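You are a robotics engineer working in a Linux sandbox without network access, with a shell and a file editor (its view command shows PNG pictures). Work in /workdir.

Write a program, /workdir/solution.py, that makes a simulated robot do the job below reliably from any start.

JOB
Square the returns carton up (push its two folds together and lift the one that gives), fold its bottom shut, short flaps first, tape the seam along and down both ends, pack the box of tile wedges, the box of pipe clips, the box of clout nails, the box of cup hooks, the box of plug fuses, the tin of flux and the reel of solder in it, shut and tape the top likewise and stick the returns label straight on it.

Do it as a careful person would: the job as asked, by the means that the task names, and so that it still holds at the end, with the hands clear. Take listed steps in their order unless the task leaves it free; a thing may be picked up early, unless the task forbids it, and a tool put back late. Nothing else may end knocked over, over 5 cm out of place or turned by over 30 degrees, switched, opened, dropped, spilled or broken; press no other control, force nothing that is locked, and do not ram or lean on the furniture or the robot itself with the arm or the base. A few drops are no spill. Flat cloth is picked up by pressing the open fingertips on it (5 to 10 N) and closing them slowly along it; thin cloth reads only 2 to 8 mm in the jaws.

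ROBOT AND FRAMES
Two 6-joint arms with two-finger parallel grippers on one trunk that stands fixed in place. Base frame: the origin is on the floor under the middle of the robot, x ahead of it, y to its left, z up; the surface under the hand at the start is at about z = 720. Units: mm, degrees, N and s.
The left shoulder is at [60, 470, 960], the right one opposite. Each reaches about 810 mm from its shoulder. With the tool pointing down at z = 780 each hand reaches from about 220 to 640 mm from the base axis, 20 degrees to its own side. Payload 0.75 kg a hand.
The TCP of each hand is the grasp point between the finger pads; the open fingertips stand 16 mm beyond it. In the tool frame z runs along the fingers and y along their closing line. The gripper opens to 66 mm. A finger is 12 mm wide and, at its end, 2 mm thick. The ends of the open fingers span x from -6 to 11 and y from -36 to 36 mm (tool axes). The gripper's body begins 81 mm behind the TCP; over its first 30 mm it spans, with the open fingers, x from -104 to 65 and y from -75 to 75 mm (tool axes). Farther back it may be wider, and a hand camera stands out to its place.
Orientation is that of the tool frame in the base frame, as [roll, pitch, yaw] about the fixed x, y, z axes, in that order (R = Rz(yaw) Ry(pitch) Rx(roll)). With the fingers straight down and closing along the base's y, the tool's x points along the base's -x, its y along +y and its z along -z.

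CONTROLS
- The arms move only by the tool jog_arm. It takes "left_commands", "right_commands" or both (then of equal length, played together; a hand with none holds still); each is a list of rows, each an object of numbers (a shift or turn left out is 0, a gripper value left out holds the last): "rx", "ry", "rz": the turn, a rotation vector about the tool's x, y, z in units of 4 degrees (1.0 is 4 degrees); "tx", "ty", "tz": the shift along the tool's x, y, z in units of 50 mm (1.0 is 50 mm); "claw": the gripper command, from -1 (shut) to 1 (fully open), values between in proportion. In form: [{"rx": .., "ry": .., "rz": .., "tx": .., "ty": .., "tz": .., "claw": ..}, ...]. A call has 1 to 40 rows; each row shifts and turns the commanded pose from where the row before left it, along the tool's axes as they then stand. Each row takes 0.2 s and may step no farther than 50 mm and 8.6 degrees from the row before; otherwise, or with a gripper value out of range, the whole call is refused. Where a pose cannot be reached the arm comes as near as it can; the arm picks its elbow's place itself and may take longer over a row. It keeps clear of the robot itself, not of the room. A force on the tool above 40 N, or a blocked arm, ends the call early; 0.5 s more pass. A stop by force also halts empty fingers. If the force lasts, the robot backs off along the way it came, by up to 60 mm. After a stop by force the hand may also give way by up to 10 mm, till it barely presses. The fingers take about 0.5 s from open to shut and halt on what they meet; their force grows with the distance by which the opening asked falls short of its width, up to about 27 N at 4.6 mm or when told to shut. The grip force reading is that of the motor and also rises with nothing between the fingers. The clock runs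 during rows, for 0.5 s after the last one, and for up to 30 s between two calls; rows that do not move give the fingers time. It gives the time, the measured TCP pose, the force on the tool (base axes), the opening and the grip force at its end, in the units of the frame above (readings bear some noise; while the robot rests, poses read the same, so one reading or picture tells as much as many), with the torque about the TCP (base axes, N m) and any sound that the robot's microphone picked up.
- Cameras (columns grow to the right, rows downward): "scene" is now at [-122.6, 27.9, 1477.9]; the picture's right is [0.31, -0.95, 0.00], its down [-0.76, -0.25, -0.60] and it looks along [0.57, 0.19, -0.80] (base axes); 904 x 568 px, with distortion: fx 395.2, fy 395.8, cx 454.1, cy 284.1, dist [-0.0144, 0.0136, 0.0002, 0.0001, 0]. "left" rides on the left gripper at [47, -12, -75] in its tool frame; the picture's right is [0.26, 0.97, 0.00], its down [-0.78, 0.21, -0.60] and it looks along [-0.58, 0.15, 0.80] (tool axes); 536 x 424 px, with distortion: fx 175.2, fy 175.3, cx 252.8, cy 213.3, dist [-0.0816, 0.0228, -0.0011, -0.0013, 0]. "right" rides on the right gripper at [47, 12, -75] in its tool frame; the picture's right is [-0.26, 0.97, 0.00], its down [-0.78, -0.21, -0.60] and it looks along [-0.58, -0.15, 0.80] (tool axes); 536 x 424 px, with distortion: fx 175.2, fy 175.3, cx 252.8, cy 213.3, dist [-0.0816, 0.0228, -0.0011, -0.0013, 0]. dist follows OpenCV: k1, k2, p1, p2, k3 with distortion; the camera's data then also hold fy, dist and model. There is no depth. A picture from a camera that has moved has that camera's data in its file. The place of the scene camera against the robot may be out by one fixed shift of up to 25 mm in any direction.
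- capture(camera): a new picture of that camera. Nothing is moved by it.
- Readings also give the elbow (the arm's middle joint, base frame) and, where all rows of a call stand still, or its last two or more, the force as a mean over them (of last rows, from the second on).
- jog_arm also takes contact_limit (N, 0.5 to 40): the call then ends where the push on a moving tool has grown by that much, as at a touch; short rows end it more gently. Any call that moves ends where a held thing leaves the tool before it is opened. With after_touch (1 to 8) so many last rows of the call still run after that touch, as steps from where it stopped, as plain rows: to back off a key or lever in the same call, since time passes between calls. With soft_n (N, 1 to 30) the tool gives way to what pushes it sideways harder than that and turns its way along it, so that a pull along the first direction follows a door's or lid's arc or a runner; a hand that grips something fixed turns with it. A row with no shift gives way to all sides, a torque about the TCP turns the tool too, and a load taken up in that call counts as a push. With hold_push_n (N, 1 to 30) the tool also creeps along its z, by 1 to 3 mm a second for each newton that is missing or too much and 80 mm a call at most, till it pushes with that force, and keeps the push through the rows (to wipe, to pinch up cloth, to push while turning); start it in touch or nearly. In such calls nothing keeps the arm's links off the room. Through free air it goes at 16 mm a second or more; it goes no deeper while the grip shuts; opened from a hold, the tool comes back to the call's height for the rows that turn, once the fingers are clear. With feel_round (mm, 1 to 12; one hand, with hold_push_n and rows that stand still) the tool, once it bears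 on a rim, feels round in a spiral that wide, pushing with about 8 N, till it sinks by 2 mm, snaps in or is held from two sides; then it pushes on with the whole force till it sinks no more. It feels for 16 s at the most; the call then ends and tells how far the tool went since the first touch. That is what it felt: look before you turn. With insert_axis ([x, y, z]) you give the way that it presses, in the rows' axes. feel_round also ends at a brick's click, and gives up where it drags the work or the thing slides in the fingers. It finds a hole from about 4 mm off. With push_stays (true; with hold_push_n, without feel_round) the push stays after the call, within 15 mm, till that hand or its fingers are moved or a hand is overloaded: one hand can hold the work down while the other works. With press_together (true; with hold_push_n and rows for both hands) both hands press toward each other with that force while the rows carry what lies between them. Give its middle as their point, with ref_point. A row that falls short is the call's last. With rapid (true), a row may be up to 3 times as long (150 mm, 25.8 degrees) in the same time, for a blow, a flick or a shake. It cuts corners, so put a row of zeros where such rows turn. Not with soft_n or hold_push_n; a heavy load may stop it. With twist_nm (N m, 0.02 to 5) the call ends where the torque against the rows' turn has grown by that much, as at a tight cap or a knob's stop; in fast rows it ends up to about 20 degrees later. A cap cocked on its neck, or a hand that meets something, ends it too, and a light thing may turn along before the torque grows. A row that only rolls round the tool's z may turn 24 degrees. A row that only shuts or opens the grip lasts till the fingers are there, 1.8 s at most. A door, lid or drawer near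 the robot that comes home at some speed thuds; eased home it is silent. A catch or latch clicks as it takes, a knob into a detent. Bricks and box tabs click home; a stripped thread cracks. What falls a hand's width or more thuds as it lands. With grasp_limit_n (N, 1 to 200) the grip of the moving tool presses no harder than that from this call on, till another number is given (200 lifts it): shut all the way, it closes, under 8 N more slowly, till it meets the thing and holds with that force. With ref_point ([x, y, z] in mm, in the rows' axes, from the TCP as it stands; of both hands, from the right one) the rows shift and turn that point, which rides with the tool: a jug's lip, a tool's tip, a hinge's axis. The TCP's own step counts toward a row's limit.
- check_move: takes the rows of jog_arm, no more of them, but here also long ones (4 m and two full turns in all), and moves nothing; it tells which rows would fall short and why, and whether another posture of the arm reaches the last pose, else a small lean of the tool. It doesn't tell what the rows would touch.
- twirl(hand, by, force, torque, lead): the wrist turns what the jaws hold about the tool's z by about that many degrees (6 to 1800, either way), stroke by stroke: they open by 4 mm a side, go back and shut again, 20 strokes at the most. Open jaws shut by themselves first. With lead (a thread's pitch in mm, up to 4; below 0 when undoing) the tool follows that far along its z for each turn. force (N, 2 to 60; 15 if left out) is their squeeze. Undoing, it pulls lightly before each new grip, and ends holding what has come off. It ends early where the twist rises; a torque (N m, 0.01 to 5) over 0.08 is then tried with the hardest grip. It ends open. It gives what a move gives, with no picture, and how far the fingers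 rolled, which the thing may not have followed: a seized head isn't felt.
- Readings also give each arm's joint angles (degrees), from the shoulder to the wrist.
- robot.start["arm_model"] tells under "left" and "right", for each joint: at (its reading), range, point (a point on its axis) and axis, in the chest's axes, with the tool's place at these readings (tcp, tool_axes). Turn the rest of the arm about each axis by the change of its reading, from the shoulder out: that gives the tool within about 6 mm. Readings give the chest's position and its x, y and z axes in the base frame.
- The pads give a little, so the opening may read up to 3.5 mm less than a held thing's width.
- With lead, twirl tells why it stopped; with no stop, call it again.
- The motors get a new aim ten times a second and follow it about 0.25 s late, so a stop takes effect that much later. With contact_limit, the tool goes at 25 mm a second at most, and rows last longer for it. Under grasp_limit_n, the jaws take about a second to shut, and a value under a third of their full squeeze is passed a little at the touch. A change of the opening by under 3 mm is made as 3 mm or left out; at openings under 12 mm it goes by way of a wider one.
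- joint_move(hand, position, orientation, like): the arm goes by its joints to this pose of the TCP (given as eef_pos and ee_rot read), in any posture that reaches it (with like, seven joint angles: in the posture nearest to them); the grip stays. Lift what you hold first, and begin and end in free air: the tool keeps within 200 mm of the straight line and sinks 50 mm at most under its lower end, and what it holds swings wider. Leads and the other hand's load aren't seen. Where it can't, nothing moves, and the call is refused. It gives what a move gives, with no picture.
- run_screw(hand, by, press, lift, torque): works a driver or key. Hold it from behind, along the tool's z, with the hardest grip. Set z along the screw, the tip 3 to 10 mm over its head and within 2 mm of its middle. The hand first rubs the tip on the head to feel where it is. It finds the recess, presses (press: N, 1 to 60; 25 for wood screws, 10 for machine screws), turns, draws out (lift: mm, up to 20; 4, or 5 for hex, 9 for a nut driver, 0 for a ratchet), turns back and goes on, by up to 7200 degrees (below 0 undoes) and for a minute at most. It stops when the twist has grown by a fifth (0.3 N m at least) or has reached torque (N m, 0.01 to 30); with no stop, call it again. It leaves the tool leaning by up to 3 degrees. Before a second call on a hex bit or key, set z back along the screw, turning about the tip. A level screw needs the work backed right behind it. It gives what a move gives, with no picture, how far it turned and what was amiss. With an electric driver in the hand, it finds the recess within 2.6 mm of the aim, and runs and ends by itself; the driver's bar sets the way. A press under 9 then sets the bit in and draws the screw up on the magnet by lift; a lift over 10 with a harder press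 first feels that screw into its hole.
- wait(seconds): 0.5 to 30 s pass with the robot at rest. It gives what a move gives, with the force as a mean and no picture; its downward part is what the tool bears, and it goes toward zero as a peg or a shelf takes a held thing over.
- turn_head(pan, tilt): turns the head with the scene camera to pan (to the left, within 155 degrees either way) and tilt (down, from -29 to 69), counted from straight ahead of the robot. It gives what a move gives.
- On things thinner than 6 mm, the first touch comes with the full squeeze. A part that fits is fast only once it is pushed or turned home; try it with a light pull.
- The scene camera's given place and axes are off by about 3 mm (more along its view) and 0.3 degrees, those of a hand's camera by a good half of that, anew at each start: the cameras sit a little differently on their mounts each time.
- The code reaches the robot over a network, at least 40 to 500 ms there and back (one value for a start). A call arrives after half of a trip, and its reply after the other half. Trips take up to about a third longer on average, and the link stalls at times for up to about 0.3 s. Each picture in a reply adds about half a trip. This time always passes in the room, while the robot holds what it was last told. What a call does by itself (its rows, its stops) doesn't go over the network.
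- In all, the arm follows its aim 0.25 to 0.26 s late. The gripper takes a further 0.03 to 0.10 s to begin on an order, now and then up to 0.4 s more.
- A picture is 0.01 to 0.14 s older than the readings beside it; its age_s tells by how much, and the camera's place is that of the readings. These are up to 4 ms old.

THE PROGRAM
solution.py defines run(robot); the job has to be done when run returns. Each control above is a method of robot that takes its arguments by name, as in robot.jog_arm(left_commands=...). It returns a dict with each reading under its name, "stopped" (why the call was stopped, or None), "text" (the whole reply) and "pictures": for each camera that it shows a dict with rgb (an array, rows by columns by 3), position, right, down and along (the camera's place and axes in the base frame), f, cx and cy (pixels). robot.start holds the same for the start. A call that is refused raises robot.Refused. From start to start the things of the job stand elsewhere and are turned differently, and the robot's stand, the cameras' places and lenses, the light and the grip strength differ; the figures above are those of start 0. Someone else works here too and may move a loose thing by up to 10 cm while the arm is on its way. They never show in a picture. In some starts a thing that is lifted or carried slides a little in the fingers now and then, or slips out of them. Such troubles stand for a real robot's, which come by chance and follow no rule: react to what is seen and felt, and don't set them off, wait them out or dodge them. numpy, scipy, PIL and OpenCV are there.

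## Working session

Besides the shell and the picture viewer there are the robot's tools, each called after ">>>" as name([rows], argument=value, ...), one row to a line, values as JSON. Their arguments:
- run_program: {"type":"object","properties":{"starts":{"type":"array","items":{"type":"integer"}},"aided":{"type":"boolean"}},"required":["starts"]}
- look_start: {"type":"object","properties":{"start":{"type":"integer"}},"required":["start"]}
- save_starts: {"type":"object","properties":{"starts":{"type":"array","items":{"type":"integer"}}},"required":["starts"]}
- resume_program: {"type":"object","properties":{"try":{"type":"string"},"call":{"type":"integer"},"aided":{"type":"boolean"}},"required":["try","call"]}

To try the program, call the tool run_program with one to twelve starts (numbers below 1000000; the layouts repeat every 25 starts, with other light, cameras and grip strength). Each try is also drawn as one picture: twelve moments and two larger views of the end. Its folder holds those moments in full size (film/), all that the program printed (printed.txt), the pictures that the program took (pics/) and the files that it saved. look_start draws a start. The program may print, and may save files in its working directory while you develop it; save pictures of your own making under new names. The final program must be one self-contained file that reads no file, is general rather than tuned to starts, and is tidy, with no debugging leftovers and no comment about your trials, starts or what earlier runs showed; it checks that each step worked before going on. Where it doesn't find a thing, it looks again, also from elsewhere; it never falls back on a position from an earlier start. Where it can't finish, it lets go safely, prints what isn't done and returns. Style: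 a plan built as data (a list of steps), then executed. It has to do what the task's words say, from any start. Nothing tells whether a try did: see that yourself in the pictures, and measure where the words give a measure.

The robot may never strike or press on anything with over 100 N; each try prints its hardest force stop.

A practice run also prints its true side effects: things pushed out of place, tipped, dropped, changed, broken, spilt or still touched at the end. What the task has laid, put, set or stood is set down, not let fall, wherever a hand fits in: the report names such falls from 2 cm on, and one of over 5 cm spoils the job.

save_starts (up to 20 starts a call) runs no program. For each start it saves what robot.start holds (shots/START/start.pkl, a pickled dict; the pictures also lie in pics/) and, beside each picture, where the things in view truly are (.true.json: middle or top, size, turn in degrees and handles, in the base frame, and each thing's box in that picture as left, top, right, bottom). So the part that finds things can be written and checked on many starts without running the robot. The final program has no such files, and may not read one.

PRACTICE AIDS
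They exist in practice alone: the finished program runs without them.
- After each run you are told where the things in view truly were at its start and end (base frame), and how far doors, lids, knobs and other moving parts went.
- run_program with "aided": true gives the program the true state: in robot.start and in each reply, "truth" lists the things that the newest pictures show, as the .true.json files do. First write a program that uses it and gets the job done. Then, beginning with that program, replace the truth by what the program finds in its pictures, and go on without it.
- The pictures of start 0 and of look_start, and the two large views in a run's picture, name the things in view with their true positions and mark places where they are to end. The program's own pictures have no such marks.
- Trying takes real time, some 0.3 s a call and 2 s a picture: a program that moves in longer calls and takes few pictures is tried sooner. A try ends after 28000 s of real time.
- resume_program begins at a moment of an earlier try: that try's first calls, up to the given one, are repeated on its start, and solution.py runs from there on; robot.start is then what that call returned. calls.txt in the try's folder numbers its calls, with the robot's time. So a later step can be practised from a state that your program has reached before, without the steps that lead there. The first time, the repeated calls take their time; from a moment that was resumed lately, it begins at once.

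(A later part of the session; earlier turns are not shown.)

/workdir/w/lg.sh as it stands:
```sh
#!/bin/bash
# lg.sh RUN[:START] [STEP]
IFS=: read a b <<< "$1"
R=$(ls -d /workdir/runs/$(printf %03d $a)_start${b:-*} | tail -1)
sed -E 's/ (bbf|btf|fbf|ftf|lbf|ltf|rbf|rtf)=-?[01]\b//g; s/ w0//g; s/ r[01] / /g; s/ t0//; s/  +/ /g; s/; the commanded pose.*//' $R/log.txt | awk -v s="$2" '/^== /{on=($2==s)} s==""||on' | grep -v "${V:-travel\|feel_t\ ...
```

```bash
cd /workdir; ls; wc -l src/*.py; cat src/l_tape.py
```

```text
old
pics
runs
shots
solution.py
src
start0
w
x
   208 src/a_geom.py
   253 src/b_motion.py
   198 src/c_sight.py
   270 src/d_space.py
    95 src/dev.py
    58 src/e_carton.py
    88 src/f_looks.py
   196 src/g_eyes.py
   265 src/h_bench.py
   319 src/i_wares.py
   277 src/j_tube.py
   263 src/k_flaps.py
   210 src/l_tape.py
   110 src/m_label.py
    96 src/z_plan.py
  2906 total


# ---------------------------------------------------------------- taping

def gun_grip(lean):
    """The tool in the gun's axes. Lifted, the gun sinks till its handle bears on the hand."""
    return tips_at((60, 0, 7), rot_y(-lean) @ DOWN)


ROLLER, GUN_HOLD = vec(235.3, -33.5, GUN_LIFT), gun_grip(36)
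GUN_BALLS = np.array([[u, 0, 0, 17] for u in range(-50, 80, 20)]
                     + [[133 + 29 * c, 25 + 29 * s, 0, 25] for c, s in map(cos_sin, range(0, 360, 30))]
                     + [[u, v, w, 12] for u, v in ((190, -15), (205, -15), (235, -33)) for w in (-17, 0, 17)], float)
GUN_LOAD = Load(np.column_stack([GUN_HOLD.local(GUN_BALLS[:, :3] + GUN_LIFT * Z), GUN_BALLS[:, 3]]), 4.5,
                GUN_HOLD.local((130, 10, GUN_LIFT)), GUN_HOLD.local(ROLLER), GUN_HOLD.R.T @ Z)
# The knots of the tape's way at which the roller meets the far wall, holds the flaps and meets the near wall.
ON_FAR_WALL, HOLDING, ON_NEAR_WALL = 2, 22, 44


def roller_station(carton, blocks, x, z, slopes, like=None, push=(0, 0), facing=(0, 0), sway=(0,)):
    """The gun with its roller on the seam's line, z above the top, and its nose down by one of some slopes.

    The roller lies flat on the card, which keeps it in line, and a little askew about the way that the card faces."""
    slopes, rolls, yaws = family(slopes, sway, sway).T
    skew = from_rotvec(-5 * vec(facing[0], 0, facing[1]))
    R = skew @ np.array([rot_z(yaw) @ rot_x(roll) @ rot_y(-slope) @ frame(Y, x=-X) for slope, roll, yaw in zip(slopes, rolls, yaws)])
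    cost = (np.abs(rolls) + np.abs(yaws)) / 6 + (np.abs(slopes - like) / 20 if like else 0)
    return Station(carton.pose @ Pose(vec(x, 0, carton.top + z) - R @ ROLLER, R) @ GUN_HOLD, SHUT,
                   carton.pose.R @ vec(push[0], 0, push[1]), blocks, [carton.body()], cost)


def tape_stations(carton, blocks):
    """Up the far wall, along the top, down the near wall, and there the blade tipped into the tape.

    The wrist has to pass its straight posture, which it does with the roller just off the top's far end."""
    at, steep, sloping, flat = partial(roller_station, carton, blocks), range(70, 96, 5), range(42, 83, 4), range(14, 71, 4)
    start, end = (46, 54) if carton.top == BOTTOM_UP else (43, 48)
    way = [at(-136 - gap, -start, steep[2:], 88, (force, 0)) for gap, force in ((25, 0), (8, 0), (0, 6))]
    way += [at(-136, -down, steep[2:], 85, (6, 0)) for down in (30, 15, 5)]
    way += [at(-124 - 12 * c, 12 * s, steep, 80, (3, -2 * s), (-c * s, s)) for c, s in map(cos_sin, (0, 30, 60, 90))]
    way += [at(-114, 12, steep, 75, (1.5, -5), (0, 1))] + [at(-114, 21, sloping, 55, sway=range(-8, 9, 4))] * 7
    way += [at(x, 12, sloping, 60, (1.5, -min(9, (x + 132) / 4.5)), (0, 1)) for x in range(-114, 127, 12)]
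    way += [at(x, z, flat, like, push, cos_sin(facing)) for x, z, like, push, facing in (
        (136, 12, 50, (2, -4), 90), (148, 10, 40, (3, -1), 70), (150, 5, 30, (2, -1), 45), (150, -2, 16, (2, -2), 20),
        (140, -8, 16, (0, -2), 0), (137, -13, 16, (-7, -2), 0), (137, -30, 16, (-7, -2), 0), (137, -end, 16, (-7, -2), 0),
        (137, -end, 26, (-7, -2), 0), (137, -end, 34, (-7, -2), 0))]
    for slope in (42, 50, 56, 61):
        c, s = cos_sin(slope)
        way.append(at(125 + max(12, 24.5 * s - 11 * c), -end, (slope,), None, (-5, 0), ((61 - slope) / 25, 0)))
    return way + [at(x, z, (58,)) for x, z in ((145, -end), (178, -end), (180, 40))]


def straddle_stations(carton, blocks):
    """The open left jaws press both long flaps shut, far enough from the near end to keep the carton from tipping."""
    leans, yaws, rolls = family(range(30, 61, 10), range(-30, 1, 10), (0, 180)).T
    R = carton.pose.R @ np.array([rot_z(yaw) @ rot_y(lean) @ DOWN @ rot_z(roll) for lean, yaw, roll in zip(leans, yaws, rolls)])
    return [Station(tips_at(carton.pose @ (62, 0, carton.top + up), R), OPEN, -force * Z, blocks, carton.walls(), np.abs(yaws) / 60)
            for up, force in ((80, 0), (44, 2), (20, 14), (3, 14))]


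def steady_stations(carton, blocks):
    """The shut left fingertips hold the carton down beside the seam."""
    leans, yaws, rolls = family((30, 45, 60), range(-120, -29, 30), (0, 180)).T
    R = carton.pose.R @ np.array([rot_z(yaw) @ rot_y(lean) @ DOWN @ rot_z(roll) for lean, yaw, roll in zip(leans, yaws, rolls)])
    return [Station(tips_at(carton.pose @ (-20, -68, carton.top + up), R), SHUT, -force * Z, blocks, carton.walls(),
                    np.abs(leans - 50) / 40 + np.abs(yaws + 90) / 60) for up, force in ((65, 0), (8, 0), (3, 14))]


def take_gun(bench):
    """Just above the handle the hand sees too little of the gun to place it, so it looks from farther off first."""
    gun, arm = bench.gun, bench.right
    gun.pose = bench.confirm(gun, bench.peek('right', gun.pose @ gun.middle, Z / 2))
    heights = (70, 50, 30, 15, 0)
    down = bench.plan('right', [swivelled(gun.pose @ gun_grip(34), up * Z, 50, bench.things(gun)) for up in heights])
    bench.reach_for(down)
    bench.confirm(gun, bench.capture('right'))
    bench.tread([down], 1, None, 12)
    bench.grip(right=SHUT)
    if not 16 < arm.width < 27:
        raise Trouble('the grip has missed the tape gun')
    arm.load, arm.held = GUN_LOAD, Held(gun, bench.gun_home @ GUN_HOLD, bench.gun_home, arm.width)
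    gun.pose = None
    lift = [moved('right', [Knot(knot.q)], up * (RISE - Z))[0] for knot, up in zip(down.knots, heights)]
    bench.follow(12, right=lift[::-1])


def roller_miss(bench, axis):
    """How far along an axis the roller is beyond where it should be."""
    return (bench.right.pose @ GUN_LOAD.point - bench.right.goal @ GUN_LOAD.point) @ axis


def gun_offset(view, arm):
    """How far to the side of where it should be the roller is, going by the roll in a picture of the upright gun."""
    offsets = np.arange(-50, 51)
    samples = Samples(view, arm.pose @ GUN_HOLD.inverse() @ family(offsets + GUN_LIFT, (-29,), range(115, 150, 2))[:, ::-1])
    tints = np.clip(samples.red - samples.blue, 0.5, 1.1).reshape(len(offsets), -1).mean(1)
    bands = np.convolve(tints, np.ones(49) / 49, 'same')
    if bands.max() < 0.95:
        raise Trouble('the tape gun does not sit in the hand as it should')
    return 1.3 * np.average(offsets, weights=np.maximum(bands - bands.max() + 0.04, 0))


def bear(bench, knots, axis):
    """Goes on along an axis till the roller bears there as hard as the first knot asks. Returns the knots shifted by that."""
    for _ in range(3):
        miss = roller_miss(bench, axis)
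        if abs(miss) < 3:
            break
        knots = moved('right', knots, 0.8 * np.clip(miss, -8, 10) * axis)
        bench.follow(5, 3, right=knots[:1])
        if miss < 0:
            break
    return knots


def start_tape(bench, run):
    """Lays the tape up the far wall and on to the top. Returns the rest of the way.

    The gun gives in the jaws, the more the weaker their grip, so the hand goes on till the tape is heard to take."""
    seam, across, _ = bench.carton.pose.R.T
    knots = moved('right', run.knots, -(gun_offset(bench.capture('scene'), bench.right) + roller_miss(bench, across)) * across)
    inward, shift, bench.heard = seam + 0.17 * Z, 0, ''
    bench.follow(5, 3, right=knots[1:ON_FAR_WALL + 1])
    while 'rip' not in bench.heard and shift < 110 - 2.5 * bench.right.squeeze:
        shift += 6
        bench.follow(5, 3, right=moved('right', [knots[ON_FAR_WALL]], shift * inward))
    shifts = [shift + more for more in (5, 9, 12, 12)] + [share * (shift + 12) for share in (0.9, 0.7, 0.5, 0.3, 0.15)]
    climb = [moved('right', [knot], by * inward)[0] for knot, by in zip(knots[ON_FAR_WALL:], shifts)]
    bench.follow(5, 3, right=climb + knots[ON_FAR_WALL + len(climb):HOLDING + 1])
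    if 'rip' not in bench.heard or roller_miss(bench, seam) < -12:
        raise Trouble('the tape has not come on to the top')
    return knots[HOLDING:]


def end_tape(bench, knots):
    """Lays the tape along the top and down the near wall, and cuts it."""
    seam, wall = bench.carton.pose.R[:, 0], ON_NEAR_WALL - HOLDING
    bench.follow(6, 3, right=knots[1:wall + 1])
    knots = bear(bench, knots[wall:], -seam)
    bench.follow(5, 3, right=knots[1:2])
    bench.follow(5, 3, right=bear(bench, knots[1:], -seam)[1:])


def tape(bench):
    carton = bench.carton
    keep_site(bench, 0 if carton.top == BOTTOM_UP else 2, bench.gun)
    blocks = bench.things(bench.gun)
    run = bench.plan('right', tape_stations(carton, blocks), turn=11, beside=[None], load=GUN_LOAD)
    first, second = (bench.swept('right', knots, GUN_LOAD) for knots in (run.knots[:HOLDING + 1], run.knots[HOLDING:]))
    press = bench.plan('left', straddle_stations(carton, blocks), beside=[None, None, None, first])
    steady = bench.plan('left', steady_stations(carton, blocks), beside=[second])
    folds = dict(carton.folds)
    bench.reach_for(press)
    bench.tread([press], 1, None, 8)
    carton.folds.update(dict.fromkeys(LONG, 90))
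    try:
        take_gun(bench)
        bench.reach_for(run)
        knots = start_tape(bench, run)
    finally:
        carton.folds = folds
    for way in (bench.left.goal, bench.left.goal.shifted(40 * Z),
                Way(bench.left.goal.shifted(carton.pose.R @ (55, -70, 50)), SHUT)):
        bench.move(left=way)
    bench.approach(steady, [*blocks, carton.body()])
    bench.tread([steady], 1, None, 8)
    end_tape(bench, knots)
    bench.retreat(steady)
    bench.rest('left')
    put_back(bench, 'right')


def tape_cover(view, carton, points):
    """The share of some points on the seam's line at which the picture is more orange than to both sides of them."""
    def tint(offsets):
        samples = Samples(view, carton.pose @ (points[:, None] + np.array(offsets)[:, None] * Y + carton.top * Z))
        return np.median(samples.red - samples.blue, 1)

    return np.mean(tint(range(-12, 13, 4)) > np.maximum(tint(range(-66, -37, 4)), tint(range(38, 67, 4))) + 0.1)


def check_tape(bench):
    carton, view = bench.carton, bench.look()
    carton.folds.update(dict.fromkeys(LONG, 90))
    bench.follow_carton(view)
    if tape_cover(view, carton, family(range(-114, 115, 4), (0,), (0,))) < 0.95:
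        carton.folds.update(dict.fromkeys(LONG, SPRUNG))
        raise Trouble('the tape does not cover the seam')
    near, far = (family((x,), (0,), range(-54, -7, 3)) for x in (HALF_LENGTH + 2, -HALF_LENGTH - 2))
    tape_cover(view, carton, near)
    tape_cover(bench.peek('right', carton.pose @ (-HALF_LENGTH, 0, carton.top - 30), -carton.pose.R[:, 0]), carton, far)


def gun_misplaced(bench):
    gun = bench.gun
    return norm(gun.pose @ gun.middle - bench.gun_home @ gun.middle) > 28 or gun.pose.angle_to(bench.gun_home) > 16


def settle_gun(bench):
    """Sets the gun in its place once more if it has come to lie off it."""
    bench.find_again(bench.gun, bench.look())
    if gun_misplaced(bench):
        take_gun(bench)
        put_back(bench, 'right')


def check_gun(bench):
    bench.find_again(bench.gun, bench.look())
    if gun_misplaced(bench):
        raise Trouble('the tape gun is not back in its place')
```

```bash
cd /workdir; cat w/b.sh; cat src/z_plan.py
```

```text
#!/bin/bash
# b.sh LAST ONCE [RUNDIR STEP] : build a dev solution.py (stop after step LAST; ONCE=max tries or 0; resume at STEP)
cd /workdir
python3 - "$@" <<'Q'
import sys,pickle,base64,glob,os
a=b=''
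if len(sys.argv)>3:
    d=sorted(glob.glob(f'runs/{sys.argv[3]}*'))[-1]; n,a,b=pickle.load(open(f'{d}/state{int(sys.argv[4]):02d}.pk','rb')); a,b=(base64.b64encode(x).decode() for x in(a,b)); print('resume',d[5:],'call',n)
src=''.join(open(f).read() for f in sorted(glob.glob('src/[a-z]_*.py')))+f'\nLAST,ONCE={sys.argv[1]},{sys.argv[2]}\nRESUME={a!r}\nRESUME0={b!r}\n'+open('src/dev.py').read()+(open(os.environ['EXP']).read() if os.environ.get('EXP') else '')
compile(src,'solution.py','exec'); open('solution.py','w').write(src)
Q
python3 - <<'Q'
import os,pickle,runpy
os.chdir('/workdir/w/dry'); G=runpy.run_path('/workdir/solution.py')
class R: start=pickle.load(open('/workdir/shots/7/start.pkl','rb'))
G['Dev'](R)
Q


# ---------------------------------------------------------------- the plan

Step = namedtuple('Step', 'words act check tries', defaults=(5,))
PLAN = [
    Step('find the things', survey, check_survey, 3),
    Step('clear the working room', clear_table, check_cleared, 10),
    Step('lay the flat carton where it can open', lay_out, check_laid_out),
    Step('square the carton up', square, check_square),
    Step('stand it bottom up', stand, partial(check_site, number=0)),
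    Step('fold the bottom shut', fold_bottom, check_flaps),
    Step('tape the bottom', tape, check_tape),
    Step('turn the carton over', turn_over, partial(check_site, number=1)),
    *(Step(f'pack the {row[0]}', partial(pack, number=i), partial(check_packed, number=i), 8) for i, row in enumerate(WARES)),
    Step('slide the carton clear of the robot', partial(keep_site, number=2), partial(check_site, number=2)),
    Step('fold the top shut', fold_top, check_flaps),
    Step('tape the top', tape, check_tape),
    Step('stick the label on', stick_label, check_label),
    Step('press the label down', press_label, check_label_straight, 2),
    Step('leave the tape gun in its place', settle_gun, check_gun),
]


def back_out(bench, side):
    """Takes a hand out of touch: the gun straight up, anything else back the way it came."""
    arm = bench.arms[side]
    if arm.held and arm.width < arm.held.width - 8:
        arm.held.thing.near = arm.pose.p
        arm.load, arm.held = NO_LOAD, None
    if not arm.held and arm.load is not LABEL_LOAD and arm.opening == SHUT and arm.width > 1.5:
        bench.grip(**{side: min(arm.width + 16, OPEN)})
    apart = np.array([np.abs(q - arm.aim).sum() for q in arm.trail or [arm.aim]])
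    trail = arm.trail[:1 + np.argmax(apart < apart.min() + 3)]
    if arm.load is GUN_LOAD:
        bench.move(10, right=arm.goal.shifted(max(0, 1000 - arm.goal.p[2], 40) * Z))
    elif len(trail) > 1:
        bench.follow(14, **{side: [Knot(q) for q in trail[::-1]]})


def recover(bench):
    """Gets both hands free and empty after something has gone wrong."""
    for side in sorted(SIDES[::-1], key=lambda side: bench.arms[side].held is not None) * 3:
        with suppress(Trouble, bench.robot.Refused):
            back_out(bench, side)
            if bench.arms[side].held:
                put_back(bench, side)
            bench.rest(side)


def carry_out(bench, step):
    """Does a step and checks it, again if need be. Tells whether it worked."""
    for _ in range(step.tries):
        try:
            step.act(bench)
            step.check(bench)
            return True
        except (Trouble, bench.robot.Refused) as trouble:
            print(f'{step.words}: {trouble}')
            recover(bench)
    return False


def lower(bench, side):
    """Sets what a hand holds down on the nearest free spot of the table."""
    arm = bench.arms[side]
    thing, tool, home, width = arm.held
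    for shift in sorted(family(range(-150, 151, 30), range(-150, 151, 30), (0,)), key=norm)[1:]:
        footprint = joined(*(ground(box, 5) for box in thing.blocks(home.shifted(shift))))
        inside = np.all((footprint.centres[:, :2] > bench.low) & (footprint.centres[:, :2] < bench.high))
        if inside and gap_to_blocks(footprint, bench.obstacles()) > 0:
            arm.held = Held(thing, tool.shifted(shift), home.shifted(shift), width)
            with suppress(OutOfReach):
                return put_back(bench, side)


def give_up(bench):
    """Lets go of whatever a hand still has, low over where it came from, and takes the hands clear."""
    recover(bench)
    with suppress(Trouble, bench.robot.Refused):
        if bench.right.load is LABEL_LOAD:
            return_label(bench)
        for side, arm in bench.arms.items():
            if arm.held:
                lower(bench, side)
    recover(bench)


def run(robot):
    bench = Bench(robot)
    for number, step in enumerate(PLAN):
        if not carry_out(bench, step):
            give_up(bench)
            print('Not done:', '; '.join(later.words for later in PLAN[number:]))
            return
    print('The job is done.')
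```

```bash
cd /workdir; W=170 w/lg.sh 104:149 1 | head -80; echo ------; W=170 w/lg.sh 104:137 1 | head -60
```

```text
== 1 clear the working room n=58 t=136 cpu=50
 [59s] C 370,-33,722 y-103 bw=178
 carton 368,-34,-12 -> 368,-33,-12 0 q0.94
 hand sees box of tile wedges q0.55 570,1,154 -> 571,2,155 err 0,1,0
62 convey L 560,6,748 e -2,0,0 F -4,5,3 w66
64 convey L 521,25,839 e 1,-1,1 F 6,-6,-3 w48
66 convey L 427,299,749 e -1,1,1 F -2,1,2 w48
68 convey L 387,317,838 e 0,-1,0 F 2,-2,-3 w58
 [70s] bw=178
 carton 368,-33,-12 -> 368,-33,-12 0 q0.94
 hand sees box of pipe clips q0.45 230,215,80 -> 232,215,81 err -3,1,0
74 convey L 235,215,754 e -1,-1,1 F 0,-1,1 w64
76 convey L 234,216,843 e -2,1,-1 F -1,0,-4 w49
78 convey L 350,278,753 e 3,1,4 F -1,2,12 w47
80 convey L 346,277,838 e -1,1,-2 F 0,0,-3 w56
 [82s] C 370,-33,722 y-103 bw=178
 carton 368,-33,-12 -> 368,-34,-12 0 q0.94
85 drag R 352,130,815 e -3,1,3 F 1,4,-4
 [87s] C 370,-33,722 y-103 bw=178
 carton 368,-34,-12 -> 368,-33,-12 0 q0.94
 find box of clout nails 1 428,157,50 q0.70 err -2,2,0
 find box of clout nails 2 428,157,49 q0.69 err -2,2,-1
93 drag R 352,130,815 e -2,1,2 F 3,7,-3
 [95s] C 370,-33,722 y-103 bw=178
 carton 368,-33,-12 -> 368,-33,-12 0 q0.94
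 find box of clout nails 1 363,140,47 q0.60 err -2,2,-1
 find box of clout nails 2 363,139,47 q0.67 err -2,1,-1
 hand sees box of clout nails q0.63 363,139,47 -> 364,139,49 err -1,1,1
102 convey R 357,132,744 e -2,-1,-2 F -2,-8,3 w61
 TROUBLE stopped in row 8 (right hand): the force on the tool passed its limit at 40 N (the readings are from after the stop)
104 convey R 348,112,745 e 0,0,0 F -2,-4,-1 w45
!! clear the working room: stopped in row 8 (right hand): the force on the tool passed its limit at 40 N (the readings are from after the stop)
 TROUBLE stopped in row 7 (right hand): the arm was blocked
 TROUBLE stopped in row 6 (right hand): the arm was blocked
 TROUBLE stopped in row 7 (right hand): the arm was blocked
 TROUBLE stopped in row 5 (right hand): the arm was blocked
!! clear the working room: stopped in row 5 (right hand): the arm was blocked
 TROUBLE stopped in row 25 (right hand): the arm was blocked
 TROUBLE stopped in row 8 (right hand): the arm was blocked
 TROUBLE stopped in row 11 (right hand): the arm was blocked
 TROUBLE stopped in row 5 (right hand): the arm was blocked
!! clear the working room: stopped in row 5 (right hand): the arm was blocked
 TROUBLE stopped in row 25 (right hand): the arm was blocked
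 TROUBLE stopped in row 8 (right hand): the arm was blocked
 TROUBLE stopped in row 11 (right hand): the arm was blocked
 TROUBLE stopped in row 5 (right hand): the arm was blocked
!! clear the working room: stopped in row 5 (right hand): the arm was blocked
 TROUBLE stopped in row 28 (right hand): the arm was blocked
147 put_back R 361,137,759 e 3,4,13 r2 F 0,1,-2 w45
148 put_back R 360,135,752 e 2,2,6 F 0,-2,-1 w45
150 put_back R 355,132,843 e 1,5,19 r2 F 3,8,-3 w66
 [153s] C 372,-100,722 y-104 bw=178
 carton 368,-33,-12 -> 370,-101,-14 0 q0.95
 carton 368,-33,-12 -> 370,-100,-14 0 q0.95
 carton 368,-33,-12 -> 369,-102,-14 0 q0.95
 carton 368,-33,-12 -> 370,-101,-14 0 q0.95
 carton 368,-33,-12 -> 369,-102,-14 1 q0.96
!! clear the working room: there is no room to open the carton
 [154s] C 372,-100,722 y-104 bw=178
 carton 370,-100,-14 -> 370,-101,-14 0 q0.95
!! clear the working room: there is no room to open the carton
 [155s] C 372,-100,722 y-104 bw=178
 carton 370,-101,-14 -> 370,-101,-14 0 q0.94
!! clear the working room: there is no room to open the carton
 [156s] C 372,-100,722 y-104 bw=178
 carton 370,-101,-14 -> 370,-101,-14 0 q0.94
!! clear the working room: there is no room to open the carton
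 [157s] C 372,-100,722 y-104 bw=178
 carton 370,-101,-14 -> 370,-101,-14 0 q0.95
!! clear the working room: there is no room to open the carton
 [158s] C 372,-100,722 y-104 bw=178
 carton 370,-101,-14 -> 370,-101,-14 0 q0.95
!! clear the working room: there is no room to open the carton
!! FAILED at 1
------
== 1 clear the working room n=58 t=130 cpu=50
 [59s] C 422,46,722 y-93
 carton 420,44,-3 -> 420,44,-3 0 q0.93
 hand sees box of pipe clips q0.58 552,224,168 -> 552,224,168 err -2,-2,0
63 convey L 554,222,768 e 2,-2,18 r2 F -10,6,24 w65
!! clear the working room: stopped in row 1 (left hand): the force on the tool passed its limit at 40 N (the readings are from after the stop)
 [70s] C 422,46,722 y-93
 carton 420,44,-3 -> 420,44,-3 0 q0.93
 find box of pipe clips 1 536,193,165 q0.54 err -2,-2,-1
 find box of pipe clips 2 537,193,165 q0.58 err -1,-2,-1
 hand sees box of pipe clips q0.65 537,193,165 -> 536,194,165 err -2,-1,-1
78 convey L 535,195,750 e -2,-1,-2 F 0,0,2 w66
80 convey L 538,194,843 e 1,-2,1 F 2,-1,-3 w48
82 convey L 315,379,751 e 2,0,1 F 1,-1,3 w48
84 convey L 314,380,839 e 1,1,-1 F 1,0,-2 w56
 [86s] C 422,46,722 y-93
 carton 420,44,-3 -> 420,44,-3 0 q0.93
 hand sees box of cup hooks q0.71 322,241,69 -> 321,241,68 err -3,-2,-1
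90 convey L 321,242,745 e 0,1,0 F 1,0,1 w61
92 convey L 322,241,835 e 0,0,0 F -1,0,-3 w44
94 convey L 350,272,745 e 1,1,0 F 0,0,0 w44
96 convey L 349,273,834 e 0,2,-1 F 1,-1,-3 w53
 [98s] C 422,46,722 y-93
 carton 420,44,-3 -> 420,44,-3 0 q0.93
 [99s] C 422,46,722 y-93
 carton 420,44,-3 -> 421,44,-3 0 q0.93
```

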